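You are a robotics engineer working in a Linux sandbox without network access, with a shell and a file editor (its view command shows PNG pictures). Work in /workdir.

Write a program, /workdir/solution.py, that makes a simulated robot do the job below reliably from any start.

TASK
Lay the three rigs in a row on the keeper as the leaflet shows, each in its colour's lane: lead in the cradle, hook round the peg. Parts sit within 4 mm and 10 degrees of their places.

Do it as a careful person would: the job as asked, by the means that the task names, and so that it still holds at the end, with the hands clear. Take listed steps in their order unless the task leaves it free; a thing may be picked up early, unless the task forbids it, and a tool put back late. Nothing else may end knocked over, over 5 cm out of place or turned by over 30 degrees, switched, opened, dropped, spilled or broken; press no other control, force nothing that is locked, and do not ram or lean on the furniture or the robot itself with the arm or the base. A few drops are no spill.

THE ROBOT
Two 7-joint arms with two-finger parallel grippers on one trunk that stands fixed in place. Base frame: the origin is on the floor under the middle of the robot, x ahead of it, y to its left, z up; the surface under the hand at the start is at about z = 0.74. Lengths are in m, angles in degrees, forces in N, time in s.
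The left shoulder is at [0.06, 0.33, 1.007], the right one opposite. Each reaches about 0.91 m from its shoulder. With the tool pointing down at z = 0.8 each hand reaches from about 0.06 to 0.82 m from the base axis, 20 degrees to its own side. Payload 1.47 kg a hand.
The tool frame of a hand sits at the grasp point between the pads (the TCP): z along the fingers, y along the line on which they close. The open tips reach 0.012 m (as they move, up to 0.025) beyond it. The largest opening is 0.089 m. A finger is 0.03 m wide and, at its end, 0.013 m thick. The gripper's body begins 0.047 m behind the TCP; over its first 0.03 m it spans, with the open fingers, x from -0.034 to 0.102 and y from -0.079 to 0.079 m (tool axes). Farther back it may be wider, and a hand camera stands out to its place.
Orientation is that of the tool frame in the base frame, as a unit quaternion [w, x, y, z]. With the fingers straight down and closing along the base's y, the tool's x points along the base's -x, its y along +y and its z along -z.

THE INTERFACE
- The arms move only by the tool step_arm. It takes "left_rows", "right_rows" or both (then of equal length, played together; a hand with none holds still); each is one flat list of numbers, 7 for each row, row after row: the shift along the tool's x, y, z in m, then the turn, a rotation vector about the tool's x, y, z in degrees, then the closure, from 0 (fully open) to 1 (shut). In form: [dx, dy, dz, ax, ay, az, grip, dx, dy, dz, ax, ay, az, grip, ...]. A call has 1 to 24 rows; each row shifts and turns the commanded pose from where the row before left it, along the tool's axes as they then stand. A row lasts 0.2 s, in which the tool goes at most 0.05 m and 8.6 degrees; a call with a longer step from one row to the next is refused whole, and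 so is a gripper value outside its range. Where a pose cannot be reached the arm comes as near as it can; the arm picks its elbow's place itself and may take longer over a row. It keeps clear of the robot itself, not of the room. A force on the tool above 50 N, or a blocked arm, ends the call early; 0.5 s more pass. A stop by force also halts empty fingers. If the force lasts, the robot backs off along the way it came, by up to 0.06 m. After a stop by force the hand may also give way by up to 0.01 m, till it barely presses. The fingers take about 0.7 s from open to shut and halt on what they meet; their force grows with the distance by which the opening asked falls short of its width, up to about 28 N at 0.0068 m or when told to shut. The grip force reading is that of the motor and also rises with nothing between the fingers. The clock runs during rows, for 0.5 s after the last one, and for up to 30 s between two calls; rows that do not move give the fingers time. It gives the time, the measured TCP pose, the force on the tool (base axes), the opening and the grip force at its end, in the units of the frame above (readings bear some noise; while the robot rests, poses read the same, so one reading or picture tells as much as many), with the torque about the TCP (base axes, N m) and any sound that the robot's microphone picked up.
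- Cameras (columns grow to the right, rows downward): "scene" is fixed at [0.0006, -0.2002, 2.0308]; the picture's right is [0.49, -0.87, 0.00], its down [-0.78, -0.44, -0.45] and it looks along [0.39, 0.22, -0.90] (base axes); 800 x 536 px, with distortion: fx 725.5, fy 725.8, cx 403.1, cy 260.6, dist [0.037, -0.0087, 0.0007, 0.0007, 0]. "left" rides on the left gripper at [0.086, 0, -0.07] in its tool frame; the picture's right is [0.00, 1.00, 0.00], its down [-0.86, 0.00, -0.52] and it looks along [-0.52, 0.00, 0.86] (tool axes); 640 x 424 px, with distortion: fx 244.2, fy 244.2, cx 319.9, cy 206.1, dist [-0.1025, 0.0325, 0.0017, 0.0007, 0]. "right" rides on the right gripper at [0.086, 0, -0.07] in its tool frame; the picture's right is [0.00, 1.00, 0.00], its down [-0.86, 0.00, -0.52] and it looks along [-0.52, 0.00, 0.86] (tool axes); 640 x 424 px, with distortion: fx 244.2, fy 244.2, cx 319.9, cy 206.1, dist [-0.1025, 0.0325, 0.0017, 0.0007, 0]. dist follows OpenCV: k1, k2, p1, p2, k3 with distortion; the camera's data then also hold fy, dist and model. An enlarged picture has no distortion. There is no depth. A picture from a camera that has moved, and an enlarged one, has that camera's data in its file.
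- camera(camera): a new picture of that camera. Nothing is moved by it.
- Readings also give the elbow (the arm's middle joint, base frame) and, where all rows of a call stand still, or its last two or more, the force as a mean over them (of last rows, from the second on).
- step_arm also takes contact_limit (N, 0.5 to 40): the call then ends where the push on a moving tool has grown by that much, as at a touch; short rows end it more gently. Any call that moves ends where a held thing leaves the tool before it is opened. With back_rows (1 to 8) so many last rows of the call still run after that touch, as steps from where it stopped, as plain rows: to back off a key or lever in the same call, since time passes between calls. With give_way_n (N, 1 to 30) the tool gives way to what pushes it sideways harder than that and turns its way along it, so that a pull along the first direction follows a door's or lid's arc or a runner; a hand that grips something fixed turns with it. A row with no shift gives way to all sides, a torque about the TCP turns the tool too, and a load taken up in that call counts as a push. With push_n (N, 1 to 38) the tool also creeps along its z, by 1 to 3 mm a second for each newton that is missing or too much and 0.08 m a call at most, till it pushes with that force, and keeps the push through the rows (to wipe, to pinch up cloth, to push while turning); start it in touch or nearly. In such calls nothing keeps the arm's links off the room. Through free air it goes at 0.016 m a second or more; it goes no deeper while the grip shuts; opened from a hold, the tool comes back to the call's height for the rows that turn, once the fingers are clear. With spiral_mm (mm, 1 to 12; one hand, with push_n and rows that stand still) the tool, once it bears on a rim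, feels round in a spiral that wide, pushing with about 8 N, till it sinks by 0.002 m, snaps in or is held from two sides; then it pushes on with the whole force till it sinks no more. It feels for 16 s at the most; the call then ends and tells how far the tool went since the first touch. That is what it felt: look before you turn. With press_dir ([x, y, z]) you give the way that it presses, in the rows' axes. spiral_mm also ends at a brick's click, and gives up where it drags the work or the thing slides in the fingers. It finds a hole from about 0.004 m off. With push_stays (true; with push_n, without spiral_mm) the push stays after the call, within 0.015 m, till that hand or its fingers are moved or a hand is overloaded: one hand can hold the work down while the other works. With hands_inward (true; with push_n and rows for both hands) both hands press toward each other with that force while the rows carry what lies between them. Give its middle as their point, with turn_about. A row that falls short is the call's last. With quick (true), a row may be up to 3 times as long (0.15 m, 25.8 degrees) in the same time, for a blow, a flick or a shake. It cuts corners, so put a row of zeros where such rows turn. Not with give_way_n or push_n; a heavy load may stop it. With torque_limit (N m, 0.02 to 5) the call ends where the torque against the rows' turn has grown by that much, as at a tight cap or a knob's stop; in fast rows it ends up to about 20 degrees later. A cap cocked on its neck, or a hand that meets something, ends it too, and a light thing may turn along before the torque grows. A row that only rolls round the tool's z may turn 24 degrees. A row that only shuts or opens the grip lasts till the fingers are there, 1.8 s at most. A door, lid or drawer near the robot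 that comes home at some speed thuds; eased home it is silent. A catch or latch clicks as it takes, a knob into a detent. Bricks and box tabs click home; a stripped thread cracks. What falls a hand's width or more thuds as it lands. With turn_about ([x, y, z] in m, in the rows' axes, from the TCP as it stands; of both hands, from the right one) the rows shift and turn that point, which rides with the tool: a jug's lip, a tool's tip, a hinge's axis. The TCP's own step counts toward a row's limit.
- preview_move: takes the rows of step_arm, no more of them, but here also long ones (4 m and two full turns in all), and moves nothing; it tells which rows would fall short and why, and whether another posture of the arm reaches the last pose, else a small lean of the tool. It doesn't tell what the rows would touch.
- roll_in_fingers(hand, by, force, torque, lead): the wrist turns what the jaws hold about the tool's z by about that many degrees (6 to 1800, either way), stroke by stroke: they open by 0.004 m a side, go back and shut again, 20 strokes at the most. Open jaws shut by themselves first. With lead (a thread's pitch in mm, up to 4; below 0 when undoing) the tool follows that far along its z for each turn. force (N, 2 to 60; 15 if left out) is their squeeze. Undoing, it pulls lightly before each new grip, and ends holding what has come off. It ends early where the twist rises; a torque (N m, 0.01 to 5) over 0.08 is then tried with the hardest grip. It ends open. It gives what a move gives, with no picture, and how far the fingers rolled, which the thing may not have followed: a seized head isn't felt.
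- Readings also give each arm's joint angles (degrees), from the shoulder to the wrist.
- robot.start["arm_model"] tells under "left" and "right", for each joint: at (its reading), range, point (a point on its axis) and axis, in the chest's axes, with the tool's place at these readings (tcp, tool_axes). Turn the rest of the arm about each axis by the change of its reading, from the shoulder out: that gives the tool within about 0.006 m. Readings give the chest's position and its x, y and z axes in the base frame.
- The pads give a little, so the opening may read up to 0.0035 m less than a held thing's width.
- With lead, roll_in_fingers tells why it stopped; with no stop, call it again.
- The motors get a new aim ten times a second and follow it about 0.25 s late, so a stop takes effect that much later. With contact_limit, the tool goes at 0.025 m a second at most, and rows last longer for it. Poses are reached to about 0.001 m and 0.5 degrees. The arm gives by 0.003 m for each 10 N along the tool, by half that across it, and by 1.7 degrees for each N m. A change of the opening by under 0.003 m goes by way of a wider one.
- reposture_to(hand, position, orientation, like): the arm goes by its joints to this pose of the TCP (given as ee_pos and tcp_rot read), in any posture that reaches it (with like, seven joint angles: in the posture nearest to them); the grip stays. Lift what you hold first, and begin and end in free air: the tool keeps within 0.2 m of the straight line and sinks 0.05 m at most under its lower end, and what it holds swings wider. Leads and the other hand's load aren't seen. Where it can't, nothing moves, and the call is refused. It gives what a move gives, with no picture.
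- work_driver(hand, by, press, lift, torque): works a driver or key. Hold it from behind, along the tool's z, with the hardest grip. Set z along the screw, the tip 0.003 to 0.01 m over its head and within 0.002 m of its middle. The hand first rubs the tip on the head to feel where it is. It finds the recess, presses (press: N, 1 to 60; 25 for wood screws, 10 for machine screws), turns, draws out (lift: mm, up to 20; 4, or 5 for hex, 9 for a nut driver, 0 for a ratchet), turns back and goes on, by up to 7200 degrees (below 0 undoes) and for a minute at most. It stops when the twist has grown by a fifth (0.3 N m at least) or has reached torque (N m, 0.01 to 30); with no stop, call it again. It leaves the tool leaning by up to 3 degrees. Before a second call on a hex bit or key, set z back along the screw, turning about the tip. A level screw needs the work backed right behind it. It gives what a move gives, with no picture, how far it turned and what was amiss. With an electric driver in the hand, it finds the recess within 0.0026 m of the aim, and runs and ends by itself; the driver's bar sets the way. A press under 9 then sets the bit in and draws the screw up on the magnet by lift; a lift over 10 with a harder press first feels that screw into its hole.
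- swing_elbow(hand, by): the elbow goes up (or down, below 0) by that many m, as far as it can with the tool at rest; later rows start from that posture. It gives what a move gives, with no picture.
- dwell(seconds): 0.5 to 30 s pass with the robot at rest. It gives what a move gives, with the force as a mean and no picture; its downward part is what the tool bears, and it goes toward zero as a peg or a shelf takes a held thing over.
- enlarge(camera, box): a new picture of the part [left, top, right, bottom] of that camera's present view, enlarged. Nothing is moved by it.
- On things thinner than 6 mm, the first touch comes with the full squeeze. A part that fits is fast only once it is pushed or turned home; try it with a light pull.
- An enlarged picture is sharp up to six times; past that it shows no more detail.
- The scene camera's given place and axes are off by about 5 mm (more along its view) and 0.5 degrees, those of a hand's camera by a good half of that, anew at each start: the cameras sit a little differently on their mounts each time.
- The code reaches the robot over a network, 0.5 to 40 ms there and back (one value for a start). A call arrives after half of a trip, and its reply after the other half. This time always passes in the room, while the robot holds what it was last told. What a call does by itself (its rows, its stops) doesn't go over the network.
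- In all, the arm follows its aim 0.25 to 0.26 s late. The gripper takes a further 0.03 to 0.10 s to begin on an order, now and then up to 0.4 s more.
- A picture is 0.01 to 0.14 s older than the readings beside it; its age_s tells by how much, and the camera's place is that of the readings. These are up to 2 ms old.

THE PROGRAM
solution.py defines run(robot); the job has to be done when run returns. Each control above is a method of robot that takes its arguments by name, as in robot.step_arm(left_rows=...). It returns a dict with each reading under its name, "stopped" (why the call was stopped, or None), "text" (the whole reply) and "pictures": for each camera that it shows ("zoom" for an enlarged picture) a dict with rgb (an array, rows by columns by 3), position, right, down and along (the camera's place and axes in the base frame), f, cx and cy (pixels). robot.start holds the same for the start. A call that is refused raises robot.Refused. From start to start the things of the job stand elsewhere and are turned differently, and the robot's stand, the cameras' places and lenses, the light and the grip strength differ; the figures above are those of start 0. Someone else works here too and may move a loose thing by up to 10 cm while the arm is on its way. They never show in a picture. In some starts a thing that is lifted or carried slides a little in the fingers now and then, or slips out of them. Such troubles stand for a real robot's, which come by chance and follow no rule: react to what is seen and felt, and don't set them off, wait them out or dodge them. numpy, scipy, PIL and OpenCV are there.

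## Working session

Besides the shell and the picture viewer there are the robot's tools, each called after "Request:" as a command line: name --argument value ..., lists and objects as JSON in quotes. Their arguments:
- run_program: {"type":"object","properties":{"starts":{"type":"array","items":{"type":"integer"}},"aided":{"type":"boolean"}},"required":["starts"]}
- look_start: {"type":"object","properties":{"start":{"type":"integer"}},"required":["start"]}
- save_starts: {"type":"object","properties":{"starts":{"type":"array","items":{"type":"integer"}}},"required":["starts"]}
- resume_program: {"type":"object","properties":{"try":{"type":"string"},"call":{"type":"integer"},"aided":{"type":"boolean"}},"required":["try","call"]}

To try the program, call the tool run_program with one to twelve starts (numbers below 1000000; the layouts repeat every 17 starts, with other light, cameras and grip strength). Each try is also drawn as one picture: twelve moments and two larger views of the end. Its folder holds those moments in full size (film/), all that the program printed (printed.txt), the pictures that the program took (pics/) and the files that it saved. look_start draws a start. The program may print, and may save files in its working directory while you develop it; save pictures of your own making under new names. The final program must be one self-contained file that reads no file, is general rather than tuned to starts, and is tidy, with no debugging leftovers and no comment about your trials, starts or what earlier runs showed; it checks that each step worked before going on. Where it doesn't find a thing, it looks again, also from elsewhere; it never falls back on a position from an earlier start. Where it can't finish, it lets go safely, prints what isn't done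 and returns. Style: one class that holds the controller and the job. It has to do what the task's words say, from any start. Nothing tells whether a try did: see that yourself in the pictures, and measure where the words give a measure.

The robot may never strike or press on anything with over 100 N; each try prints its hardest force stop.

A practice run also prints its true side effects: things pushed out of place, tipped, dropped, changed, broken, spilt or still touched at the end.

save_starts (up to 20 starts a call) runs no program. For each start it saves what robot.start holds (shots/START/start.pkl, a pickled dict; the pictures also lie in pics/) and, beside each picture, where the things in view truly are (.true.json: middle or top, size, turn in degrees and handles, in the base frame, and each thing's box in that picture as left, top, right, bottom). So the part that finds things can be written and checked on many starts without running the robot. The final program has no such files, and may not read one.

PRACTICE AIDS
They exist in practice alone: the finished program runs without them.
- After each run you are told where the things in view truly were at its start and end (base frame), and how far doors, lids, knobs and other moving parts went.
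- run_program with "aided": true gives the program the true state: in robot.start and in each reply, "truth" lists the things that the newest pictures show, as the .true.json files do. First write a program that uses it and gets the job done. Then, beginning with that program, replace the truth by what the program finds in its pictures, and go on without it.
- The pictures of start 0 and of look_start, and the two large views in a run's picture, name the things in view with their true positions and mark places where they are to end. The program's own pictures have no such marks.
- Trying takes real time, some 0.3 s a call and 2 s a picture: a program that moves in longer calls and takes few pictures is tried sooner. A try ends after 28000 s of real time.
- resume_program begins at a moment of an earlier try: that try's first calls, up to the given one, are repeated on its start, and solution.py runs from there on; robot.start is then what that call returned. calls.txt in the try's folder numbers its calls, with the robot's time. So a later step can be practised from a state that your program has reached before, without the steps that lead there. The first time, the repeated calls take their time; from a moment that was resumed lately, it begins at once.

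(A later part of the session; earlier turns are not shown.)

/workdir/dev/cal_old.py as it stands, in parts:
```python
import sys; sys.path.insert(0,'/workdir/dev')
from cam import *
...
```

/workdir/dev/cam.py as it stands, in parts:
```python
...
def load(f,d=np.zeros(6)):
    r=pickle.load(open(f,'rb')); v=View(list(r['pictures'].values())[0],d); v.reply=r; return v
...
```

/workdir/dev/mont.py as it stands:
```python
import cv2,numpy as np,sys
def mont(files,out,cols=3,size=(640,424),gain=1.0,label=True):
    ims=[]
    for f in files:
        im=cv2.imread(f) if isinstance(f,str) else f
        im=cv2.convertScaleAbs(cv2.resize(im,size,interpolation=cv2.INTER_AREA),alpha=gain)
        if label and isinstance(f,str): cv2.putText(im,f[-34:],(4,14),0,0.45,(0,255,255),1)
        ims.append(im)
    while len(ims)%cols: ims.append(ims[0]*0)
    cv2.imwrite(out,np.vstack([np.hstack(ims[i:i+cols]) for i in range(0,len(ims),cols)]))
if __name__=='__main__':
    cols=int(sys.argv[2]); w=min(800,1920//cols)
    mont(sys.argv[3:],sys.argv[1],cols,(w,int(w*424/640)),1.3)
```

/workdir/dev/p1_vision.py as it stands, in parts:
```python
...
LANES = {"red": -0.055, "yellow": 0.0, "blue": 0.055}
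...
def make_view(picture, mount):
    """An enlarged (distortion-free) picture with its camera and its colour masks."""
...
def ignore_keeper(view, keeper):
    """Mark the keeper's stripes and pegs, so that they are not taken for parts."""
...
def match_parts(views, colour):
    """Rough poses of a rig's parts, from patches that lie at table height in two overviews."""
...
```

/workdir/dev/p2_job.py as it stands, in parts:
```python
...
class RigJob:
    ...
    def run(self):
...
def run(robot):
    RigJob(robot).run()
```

Request:
run_program --starts '[5]' --aided true

```text
start 5: the program ran to its end; ended at 1203 s after 635 calls; force stops 0; side effects: none; picture: runs/010_start5/film.png
truly, at the start (base frame, m): red beaded hook middle [0.378, 0.147, 0.754], turned 139.0 degrees; red lead weight middle [0.451, 0.034, 0.757], turned 177.0 degrees; yellow beaded hook middle [0.349, 0.243, 0.745], turned 1.0 degrees; yellow lead weight middle [0.526, 0.132, 0.748], turned -119.0 degrees; blue beaded hook middle [0.287, 0.153, 0.754], turned 73.0 degrees; blue lead weight middle [0.354, 0.017, 0.758], turned 129.0 degrees; rig parts board middle [0.339, 0.065, 0.747], turned -89.0 degrees; red rig braid middle [0.409, 0.095, 0.75]; blue rig braid middle [0.334, 0.087, 0.75]; yellow rig braid middle [0.466, 0.207, 0.743]; rig leaflet middle [0.722, -0.117, 0.873], turned -98.0 degrees; rig keeper middle [0.36, -0.33, 0.753], turned -90.0 degrees
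truly, at the end (base frame, m): red beaded hook middle [0.327, -0.264, 0.757], turned -148.0 degrees; red lead weight middle [0.324, -0.397, 0.775], turned 29.0 degrees; yellow beaded hook middle [0.378, -0.265, 0.757], turned -119.0 degrees; yellow lead weight middle [0.376, -0.382, 0.775], turned 74.0 degrees; blue beaded hook middle [0.434, -0.28, 0.757], turned -64.0 degrees; blue lead weight middle [0.423, -0.409, 0.775], turned -156.0 degrees; yellow rig braid middle [0.401, -0.332, 0.76]; red rig braid middle [0.335, -0.331, 0.759]; blue rig braid middle [0.454, -0.346, 0.754]; rig keeper middle [0.36, -0.33, 0.753], turned -90.0 degrees; rig leaflet middle [0.722, -0.117, 0.873], turned -98.0 degrees
Not done: the red lead is not in its place.
Not done: the red hook is not in its place.
Not done: the yellow lead is not in its place.
Not done: the yellow hook is not in its place.
Not done: the blue lead is not in its place.
Not done: the blue hook is not in its place.
t 1202.5 pics 154
```

```bash
cd /workdir; cat runs/010_start5/log.txt | cut -c1-170 | head -100
```

```text
   7.3  calibrate right
  29.8   keeper [0.3528 -0.3312 0.7521 0.1 0.0 0.0] [-0.3 -0.9  7.3] [-0.1   0.24 -0.31] 0.15 [0.36, -0.33, 0.753]
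  29.8   -> None
  29.8  survey red
  37.8   -> True
  37.8  fetch red
  37.8   examine right red hook
  55.7    fit [9, 10] red hook [0.3738 0.1612 0.7560 318.6 -0.7 15.7] m0.15 w1.00 TRUE [0.3747 0.1618 0.754 ] -41 t13
  55.7    -> [0.3738 0.1612 0.7560 318.6 -0.7 15.7]
  55.7   pick right red hook [0.3738 0.1612 0.7560 318.6 -0.7 15.7] False 0.004
  63.6    -> [0.0010 0.0000 0.0045 180.0 -0.5 15.9]
  63.6   carry right red hook [0.0010 0.0000 0.0045 180.0 -0.5 15.9] . . [0.3218 -0.2963 0.7591 118.1 0.0 0.0]
  94.5    follow right None [0.3098 -0.2754 0.7960 -62.3 0.2 -0.4] off [-2.1  2.4  1.2] F [0.0, 0.1, 0.3] w 0.0137 J3 17.9
  94.5    put_down right hook [0.0010 0.0000 0.0045 180.0 -0.5 15.9] [0.3218 -0.2963 0.7591 118.1 0.0 0.0]
  98.5     follow right stopped in row 10 (right hand): the force on the tool changed by as mu [0.3221 -0.2953 0.7534 -61.8 -0.4 2.0] off [ 0.7  0.1 10.9] F [-0.4, 0.0, 0
 103.7     -> [0.3225 -0.2971 0.7591 118.3 -0.1 13.9]
 103.7    -> True
 103.7   -> True
 103.7  seat red lead
 103.7   examine right red lead
 113.8    fit [11, 12] red lead [0.3235 -0.3997 0.7739 95.2 -30.2 25.7] m1.15 w1.00 TRUE [ 0.324 -0.397  0.775] -148 t90
 124.2    fit [13, 14] red lead [0.3245 -0.3960 0.7730 67.6 40.1 9.8] m2.09 w1.00 TRUE [ 0.324 -0.397  0.775] -148 t90
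 129.5    fit [15, 16] red lead [0.3263 -0.3952 0.7694 38.5 41.6 -23.5] m1.70 w1.00 TRUE [ 0.324 -0.397  0.775] -148 t90
 129.5    -> None
 129.5   -> False
 129.5  survey red
 197.0   -> False
 197.0  survey red
 262.0   -> False
 262.0  survey red
 322.2   -> False
 322.2  survey red
 389.7   -> False
 389.7  survey red
 459.7   -> False
 459.7  survey red
 522.5   -> False
 522.5  fetch yellow
 522.5   examine right yellow hook
 534.3    fit [65, 66] yellow hook [0.3616 0.2327 0.7475 180.1 0.5 18.8] m0.20 w0.95 TRUE [0.3614 0.2343 0.745 ] -179 t13
 534.3    -> [0.3616 0.2327 0.7475 180.1 0.5 18.8]
 534.3   pick right yellow hook [0.3616 0.2327 0.7475 180.1 0.5 18.8] False 0.004
 539.8    follow right stopped in row 10 (right hand): the force on the tool changed by as mu [0.3614 0.2338 0.7488 179.9 0.3 -0.0] off [-0.2  1.1  5.3] F [-0.3, -0.3, 1.
 544.5    follow right stopped in row 10 (right hand): the force on the tool changed by as mu [0.3705 0.2330 0.7487 -179.7 0.3 0.0] off [-0.1  0.3  5.1] F [0.3, -1.0, 0.6
 549.2    follow right stopped in row 10 (right hand): the force on the tool changed by as mu [0.3540 0.2332 0.7487 -179.9 -0.1 0.3] off [1.3 0.5 5.3] F [0.0, 0.0, 0.9] w
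 554.6    follow right stopped in row 10 (right hand): the force on the tool changed by as mu [0.3614 0.2332 0.7471 -179.9 0.2 14.0] off [-0.2  1.5  3.5] F [-0.4, -0.7, 0
 559.3    follow right stopped in row 7 (right hand): the force on the tool changed by as muc [0.3619 0.2311 0.7547 179.8 0.1 -14.1] off [ 0.2 -2.6 11. ] F [0.0, -0.1, -0
 565.1    -> None
 565.1   -> False
 565.1  fetch yellow
 565.1   examine right yellow hook
 569.6    fit [67, 68] yellow hook [0.3608 0.2319 0.7476 175.3 1.2 18.4] m0.25 w0.95 TRUE [0.3605 0.2332 0.745 ] 176 t13
 569.6    -> [0.3608 0.2319 0.7476 175.3 1.2 18.4]
 569.6   pick right yellow hook [0.3608 0.2319 0.7476 175.3 1.2 18.4] False 0.004
 575.1    follow right stopped in row 10 (right hand): the force on the tool changed by as mu [0.3611 0.2312 0.7489 175.5 0.7 -0.0] off [ 0.3 -0.7  5.3] F [0.8, -1.0, 0.8
 579.7    follow right stopped in row 9 (right hand): the force on the tool changed by as muc [0.3685 0.2308 0.7487 175.2 0.5 0.2] off [-1.3 -0.4  4.9] F [0.5, 0.3, 0.0] 
 584.3    follow right stopped in row 9 (right hand): the force on the tool changed by as muc [0.3512 0.2324 0.7489 175.2 0.5 0.2] off [-0.6 -0.2  5.4] F [-0.8, 0.5, 0.6]
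 589.5    follow right stopped in row 10 (right hand): the force on the tool changed by as mu [0.3618 0.2322 0.7471 175.4 0.9 14.0] off [1.1 1.3 3.4] F [-0.1, -0.2, 0.6] 
 594.3    follow right stopped in row 6 (right hand): the force on the tool changed by as muc [0.3610 0.2294 0.7545 175.5 0.3 -13.7] off [ 0.1 -3.5 10.8] F [0.3, 0.9, 0.5
 599.7    -> None
 599.7   -> False
 599.7  fetch yellow
 599.7   examine right yellow hook
 604.2    fit [69, 70] yellow hook [0.3608 0.2320 0.7468 175.2 0.7 19.2] m0.19 w0.95 TRUE [0.3605 0.2332 0.745 ] 176 t13
 604.2    -> [0.3608 0.2320 0.7468 175.2 0.7 19.2]
 604.2   pick right yellow hook [0.3608 0.2320 0.7468 175.2 0.7 19.2] False 0.004
 609.5    follow right stopped in row 9 (right hand): the force on the tool changed by as muc [0.3609 0.2316 0.7487 175.1 0.5 0.3] off [ 0.1 -0.3  5.9] F [0.1, -0.4, -0.2
 614.3    follow right stopped in row 9 (right hand): the force on the tool changed by as muc [0.3700 0.2311 0.7488 175.6 0.3 -0.1] off [ 0.2 -0.1  5.9] F [-0.4, 0.0, 0.2
 619.0    follow right stopped in row 9 (right hand): the force on the tool changed by as muc [0.3527 0.2321 0.7486 175.1 0.4 0.2] off [ 0.9 -0.6  5.9] F [-0.3, -0.5, 0.2
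 624.0    follow right stopped in row 9 (right hand): the force on the tool changed by as muc [0.3610 0.2319 0.7470 175.1 0.1 13.7] off [0.3 0.9 4.1] F [0.0, -0.9, 1.4] w
 628.8    follow right stopped in row 7 (right hand): the force on the tool changed by as muc [0.3617 0.2306 0.7545 175.3 0.6 -13.7] off [ 0.8 -2.4 11.6] F [-0.2, 0.5, 0.
 634.2    -> None
 634.2   -> False
 634.2  fetch yellow
 634.2   examine right yellow hook
 638.7    fit [71, 72] yellow hook [0.3393 0.2393 0.7472 136.3 -2.8 21.2] m0.11 w1.00 TRUE [0.3396 0.2411 0.745 ] 136 t14
 638.7    -> [0.3393 0.2393 0.7472 136.3 -2.8 21.2]
 638.7   pick right yellow hook [0.3393 0.2393 0.7472 136.3 -2.8 21.2] False 0.004
 644.7    follow right stopped in row 9 (right hand): the force on the tool changed by as muc [0.3397 0.2393 0.7490 136.2 -1.3 0.0] off [ 0.4 -0.   5.8] F [-0.6, -0.1, 0.
 649.3    follow right stopped in row 9 (right hand): the force on the tool changed by as muc [0.3460 0.2329 0.7492 136.7 -1.2 -0.0] off [ 0.2 -0.3  6.5] F [-0.5, 0.4, 1.
 653.9    follow right stopped in row 9 (right hand): the force on the tool changed by as muc [0.3335 0.2452 0.7490 136.2 -1.2 0.0] off [ 0.8 -0.4  5.4] F [-0.2, -1.5, 1.
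 658.6    follow right None [0.3396 0.2393 0.7463 136.4 -1.7 13.8] off [1.  0.6 3. ] F [0.7, 0.4, 2.3] w 0.0315 J3 8.6
 660.7    -> [-0.0003 0.0000 -0.0010 0.0 -1.1 7.3]
 660.7   carry right yellow hook [-0.0003 0.0000 -0.0010 0.0 -1.1 7.3] . . [0.3768 -0.2962 0.7591 118.1 0.0 0.0]
 662.6    follow right None [0.3391 0.2398 0.7841 136.2 0.1 0.1] off [-0.4 -0.1 -3.3] F [0.3, 0.9, -0.8] w 0.0123 J3 7.1
 672.0    follow right stopped in row 6 (right hand): the held thing left the tool; the comma [0.4812 0.1437 1.0543 136.8 -0.0 -4.1] off [118.9   0.3  -1.1] F [-1.4, 0.7,
 676.1    -> False
 676.1   -> False
 676.1  survey yellow
 680.9   -> True
 680.9  fetch yellow
 680.9   examine right yellow hook
 697.4    fit [75, 76] yellow hook [0.5058 0.2295 0.7475 192.9 -5.4 14.0] m0.14 w0.95 TRUE [0.5048 0.2309 0.746 ] -168 t16
 697.4    -> [0.5058 0.2295 0.7475 192.9 -5.4 14.0]
 697.4   pick right yellow hook [0.5058 0.2295 0.7475 192.9 -5.4 14.0] False 0.004
 704.6    -> [0.0002 0.0000 0.0027 0.0 -5.2 16.1]
 704.6   carry right yellow hook [0.0002 0.0000 0.0027 0.0 -5.2 16.1] . . [0.3768 -0.2962 0.7591 118.1 0.0 0.0]
 730.6    put_down right hook [0.0002 0.0000 0.0027 0.0 -5.2 16.1] [0.3768 -0.2962 0.7591 118.1 0.0 0.0]
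 734.4     follow right stopped in row 10 (right hand): the force on the tool changed by as mu [0.3780 -0.2977 0.7563 118.0 5.1 -2.1] off [ 0.9 -1.2 12. ] F [0.3, 0.9, 1.
 739.8     -> [0.3763 -0.2976 0.7598 118.2 -0.1 13.9]
```

```bash
cd /workdir; for d in runs/005_start{0,1,2,3,8} runs/006_start{9,10,16} runs/007_start2 runs/010_start5; do echo $d $(stat -c '%y' $d/solution.py $d/calls.txt $d/film.png 2>/dev/null| cut -c12-19) $(tail -1 $d/calls.txt | cut -c1-40); done; ls -l --time-style=full-iso data/s{0,1,2,3,8}/ov.pkl data/s{0,1,2,3,8}/printed.txt | cut -c40-; cd runs/010_start5; for n in 001 002 006 008 009 010 011 012 016 024 032 064 065 066 067 069 154; do echo $n $(stat -c '%y' v$n.pkl | cut -c12-21); done | tr '\n' ' '; echo; sed -n 1,62p calls.txt | cut -c1-60 | paste - - ; grep -v "follow" log.txt | tail -42 | head -24 | cut -c1-150
```

```text
runs/005_start0 07:52:52 00:00:00 00:00:00 41 79.0 s enlarge
runs/005_start1 07:53:45 00:00:00 00:00:00 41 83.2 s enlarge
runs/005_start2 07:52:55 00:00:00 00:00:00 41 82.0 s enlarge
runs/005_start3 07:52:55 00:00:00 00:00:00 41 80.8 s enlarge
runs/005_start8 07:53:19 00:00:00 00:00:00 41 80.0 s enlarge
runs/006_start9 07:56:15 00:00:00 00:00:00 41 79.2 s enlarge
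runs/006_start10 07:56:52 00:00:00 00:00:00 41 79.0 s enlarge
runs/006_start16 07:56:53 00:00:00 00:00:00 41 75.9 s step_arm
runs/007_start2 08:01:13 00:00:00 00:00:00 81 126.9 s camera
runs/010_start5 08:54:42 00:00:00 00:00:00 635 1202.5 s reposture_to
-21 07:53:03.528179156 +0000 data/s0/ov.pkl
-21 07:54:10.327796513 +0000 data/s0/printed.txt
-21 07:54:00.141087288 +0000 data/s1/ov.pkl
-21 07:54:59.462021144 +0000 data/s1/printed.txt
-21 07:53:07.468296087 +0000 data/s2/ov.pkl
-21 07:53:59.647796513 +0000 data/s2/printed.txt
-21 07:53:07.675796513 +0000 data/s3/ov.pkl
-21 07:54:02.051796513 +0000 data/s3/printed.txt
-21 07:53:29.205154259 +0000 data/s8/ov.pkl
-21 07:54:33.326725659 +0000 data/s8/printed.txt
001 08:55:00.3 002 08:55:08.7 006 08:55:37.9 008 08:55:48.2 009 08:56:31.2 010 08:56:38.0 011 08:59:06.1 012 08:59:09.1 016 08:59:25.9 024 09:02:21.4 032 09:05:23.8 064 09:12:06.6 065 09:12:19.0 066 09:12:21.5 067 09:12:51.6 069 09:13:32.7 154 09:28:35.1 
1 4.6 s reposture_to	2 6.3 s reposture_to
3 7.3 s step_arm	4 7.3 s enlarge
5 9.7 s reposture_to	6 10.7 s step_arm
7 10.7 s enlarge	8 13.1 s reposture_to
9 14.2 s step_arm	10 15.2 s step_arm
11 15.2 s enlarge	12 16.7 s step_arm
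13 18.5 s step_arm	14 19.4 s step_arm
15 19.4 s enlarge	16 23.9 s reposture_to
17 25.1 s step_arm	18 26.0 s step_arm
19 26.0 s enlarge	20 27.1 s step_arm
21 28.9 s step_arm	22 29.8 s step_arm
23 29.8 s enlarge	24 34.6 s reposture_to
25 35.5 s step_arm	26 35.5 s enlarge
27 36.8 s reposture_to	28 37.8 s step_arm
29 37.8 s enlarge	30 51.2 s reposture_to
31 52.5 s step_arm	32 53.5 s step_arm
33 53.5 s enlarge	34 54.8 s step_arm
35 55.7 s step_arm	36 55.8 s enlarge
37 57.5 s step_arm	38 59.1 s step_arm
39 61.6 s step_arm	40 62.7 s step_arm
41 63.6 s step_arm	42 65.6 s step_arm
43 68.5 s step_arm	44 72.8 s step_arm
45 75.8 s step_arm	46 80.7 s step_arm
47 85.6 s step_arm	48 88.0 s step_arm
49 90.3 s step_arm	50 92.6 s step_arm
51 94.5 s step_arm	52 95.9 s step_arm
53 98.5 s step_arm	54 99.6 s step_arm
55 100.5 s step_arm	56 101.2 s step_arm
57 102.8 s step_arm	58 103.7 s step_arm
59 105.2 s step_arm	60 109.3 s reposture_to
61 110.6 s step_arm	62 111.5 s step_arm
 739.8   -> True
 739.8  seat yellow lead
 739.8   examine right yellow lead
 744.7    fit [77, 78] yellow lead [0.3773 -0.3857 0.7718 121.6 -33.6 -18.1] m1.77 w1.00 TRUE [ 0.376 -0.382  0.775] -125 t90
 754.4    fit [79, 80] yellow lead [0.3752 -0.3790 0.7682 275.1 -38.3 17.9] m1.70 w1.00 TRUE [ 0.376 -0.382  0.775] -100 t90
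 759.5    fit [81, 82] yellow lead [0.3757 -0.3826 0.7765 62.5 44.7 28.2] m1.63 w1.00 TRUE [ 0.376 -0.382  0.775] -100 t90
 759.5    -> None
 759.5   -> False
 759.5  survey yellow
 820.2   -> False
 820.2  survey yellow
 888.0   -> False
 888.0  fetch blue
 888.0   examine right blue hook
 895.4    fit [99, 100] blue hook [0.2993 0.1583 0.7551 247.3 -0.5 14.4] m0.39 w1.00 TRUE [0.3    0.1597 0.754 ] -113 t14
 895.4    -> [0.2993 0.1583 0.7551 247.3 -0.5 14.4]
 895.4   pick right blue hook [0.2993 0.1583 0.7551 247.3 -0.5 14.4] False 0.004
 902.6    -> [0.0011 0.0000 0.0033 180.0 -0.1 14.5]
 902.6   carry right blue hook [0.0011 0.0000 0.0033 180.0 -0.1 14.5] . . [0.4318 -0.2961 0.7591 118.1 0.0 0.0]
 931.3    put_down right hook [0.0011 0.0000 0.0033 180.0 -0.1 14.5] [0.4318 -0.2961 0.7591 118.1 0.0 0.0]
 940.7     -> [0.4316 -0.2953 0.7570 117.9 0.0 13.9]
 940.7    -> True
 940.7   -> True
 940.7  seat blue lead
```

View /workdir/runs/010_start5/film.png

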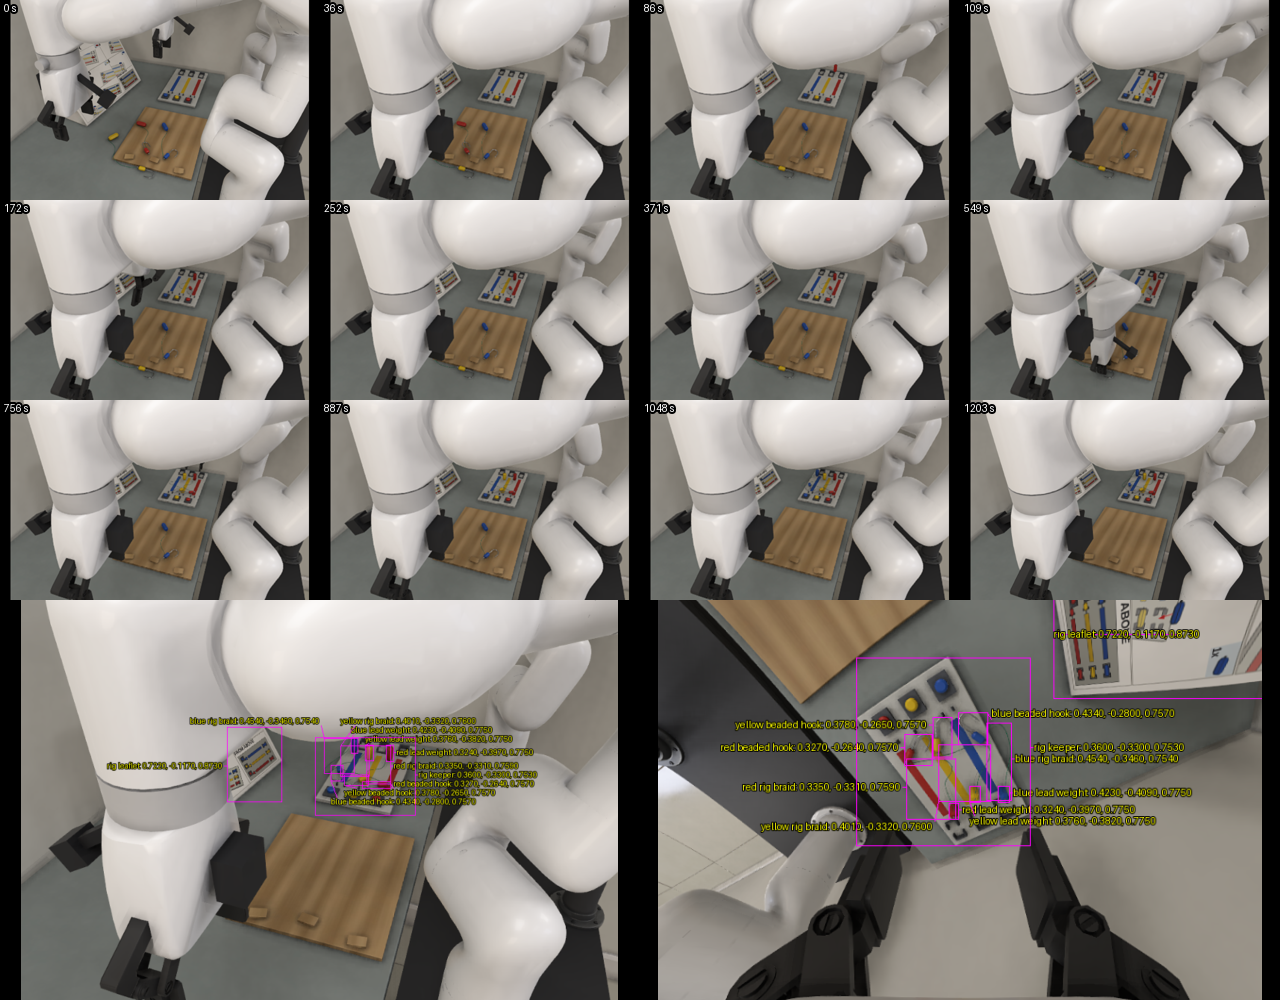

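```bash
cd /workdir; cat > dev/v.py <<'E'
import sys,os,pickle,cv2; sys.path.insert(0,'/workdir/dev')
from mont import mont
import glob
ims=[]
for a in sys.argv[1:]:
    if '_' in a or '/' in a: d=a if '/' in a else glob.glob('/workdir/runs/'+a.replace('_','_start'))[0]; tag=a; continue
    f=f'{d}/v{int(a):03d}'
    im=cv2.imread(f+'.jpg') if os.path.exists(f+'.jpg') else pickle.load(open(f+'.pkl','rb'))[0]['rgb'][...,::-1].copy()
    cv2.putText(im,f'{tag} {a}',(6,24),0,0.8,(0,255,255),2); ims.append(im)
cols=2 if len(ims)<=4 else 3 if len(ims)<=6 else 4
w={2:640,3:520,4:440}[cols]
mont(ims,'/tmp/m.png',cols,(w,w*424//640),1.25)
E
python3 dev/v.py 010_5 9 11 19 65 77 83 101 107; cat > dev/t4.py <<'E'
import sys,pickle,time; sys.path.insert(0,'/workdir/dev')
from p1_vision import *
np.set_printoptions(precision=4,suppress=True,linewidth=170)
def lv(run,n):
    import glob
    p,m,k,t,h=pickle.load(open(glob.glob('/workdir/runs/'+run.replace('_','_start'))[0]+f'/v{n:03d}.pkl','rb'))
    v=make_view(p,np.zeros(6) if m is None else m); v.n=n; v.truth=t; v.hand=h; v.keeper=k
    if k is not None: ignore_keeper(v,k)
    return v
if __name__=='__main__':
    V=[lv('010_5',7),lv('010_5',8)]
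    for c in LANES:
        t=time.process_time(); r=match_parts(V,c); print(r,time.process_time()-t)
    print(V[0].f, V[0].ridges.maps.shape)
E
python3 dev/t4.py
```

```text
{'lead': array([  0.4482,   0.0341,   0.7592,  -2.454 ,  -1.1958, -24.0689]), 'hook': array([  0.3741,   0.1613,   0.7584, 312.1531,   4.6791,  28.4624])} 9.917265614
{'lead': array([ 0.5241,  0.1293,  0.7495, 62.2616, -3.8088, -7.9604]), 'hook': array([  0.3616,   0.2313,   0.7487, 181.6478,  11.0875,  -5.3193])} 0.5045662269999998
{'hook': array([  0.2999,   0.1603,   0.7572, 252.5262,   4.238 ,  11.2719])} 0.4023948629999996
326.9 (12, 1394, 2114)
```

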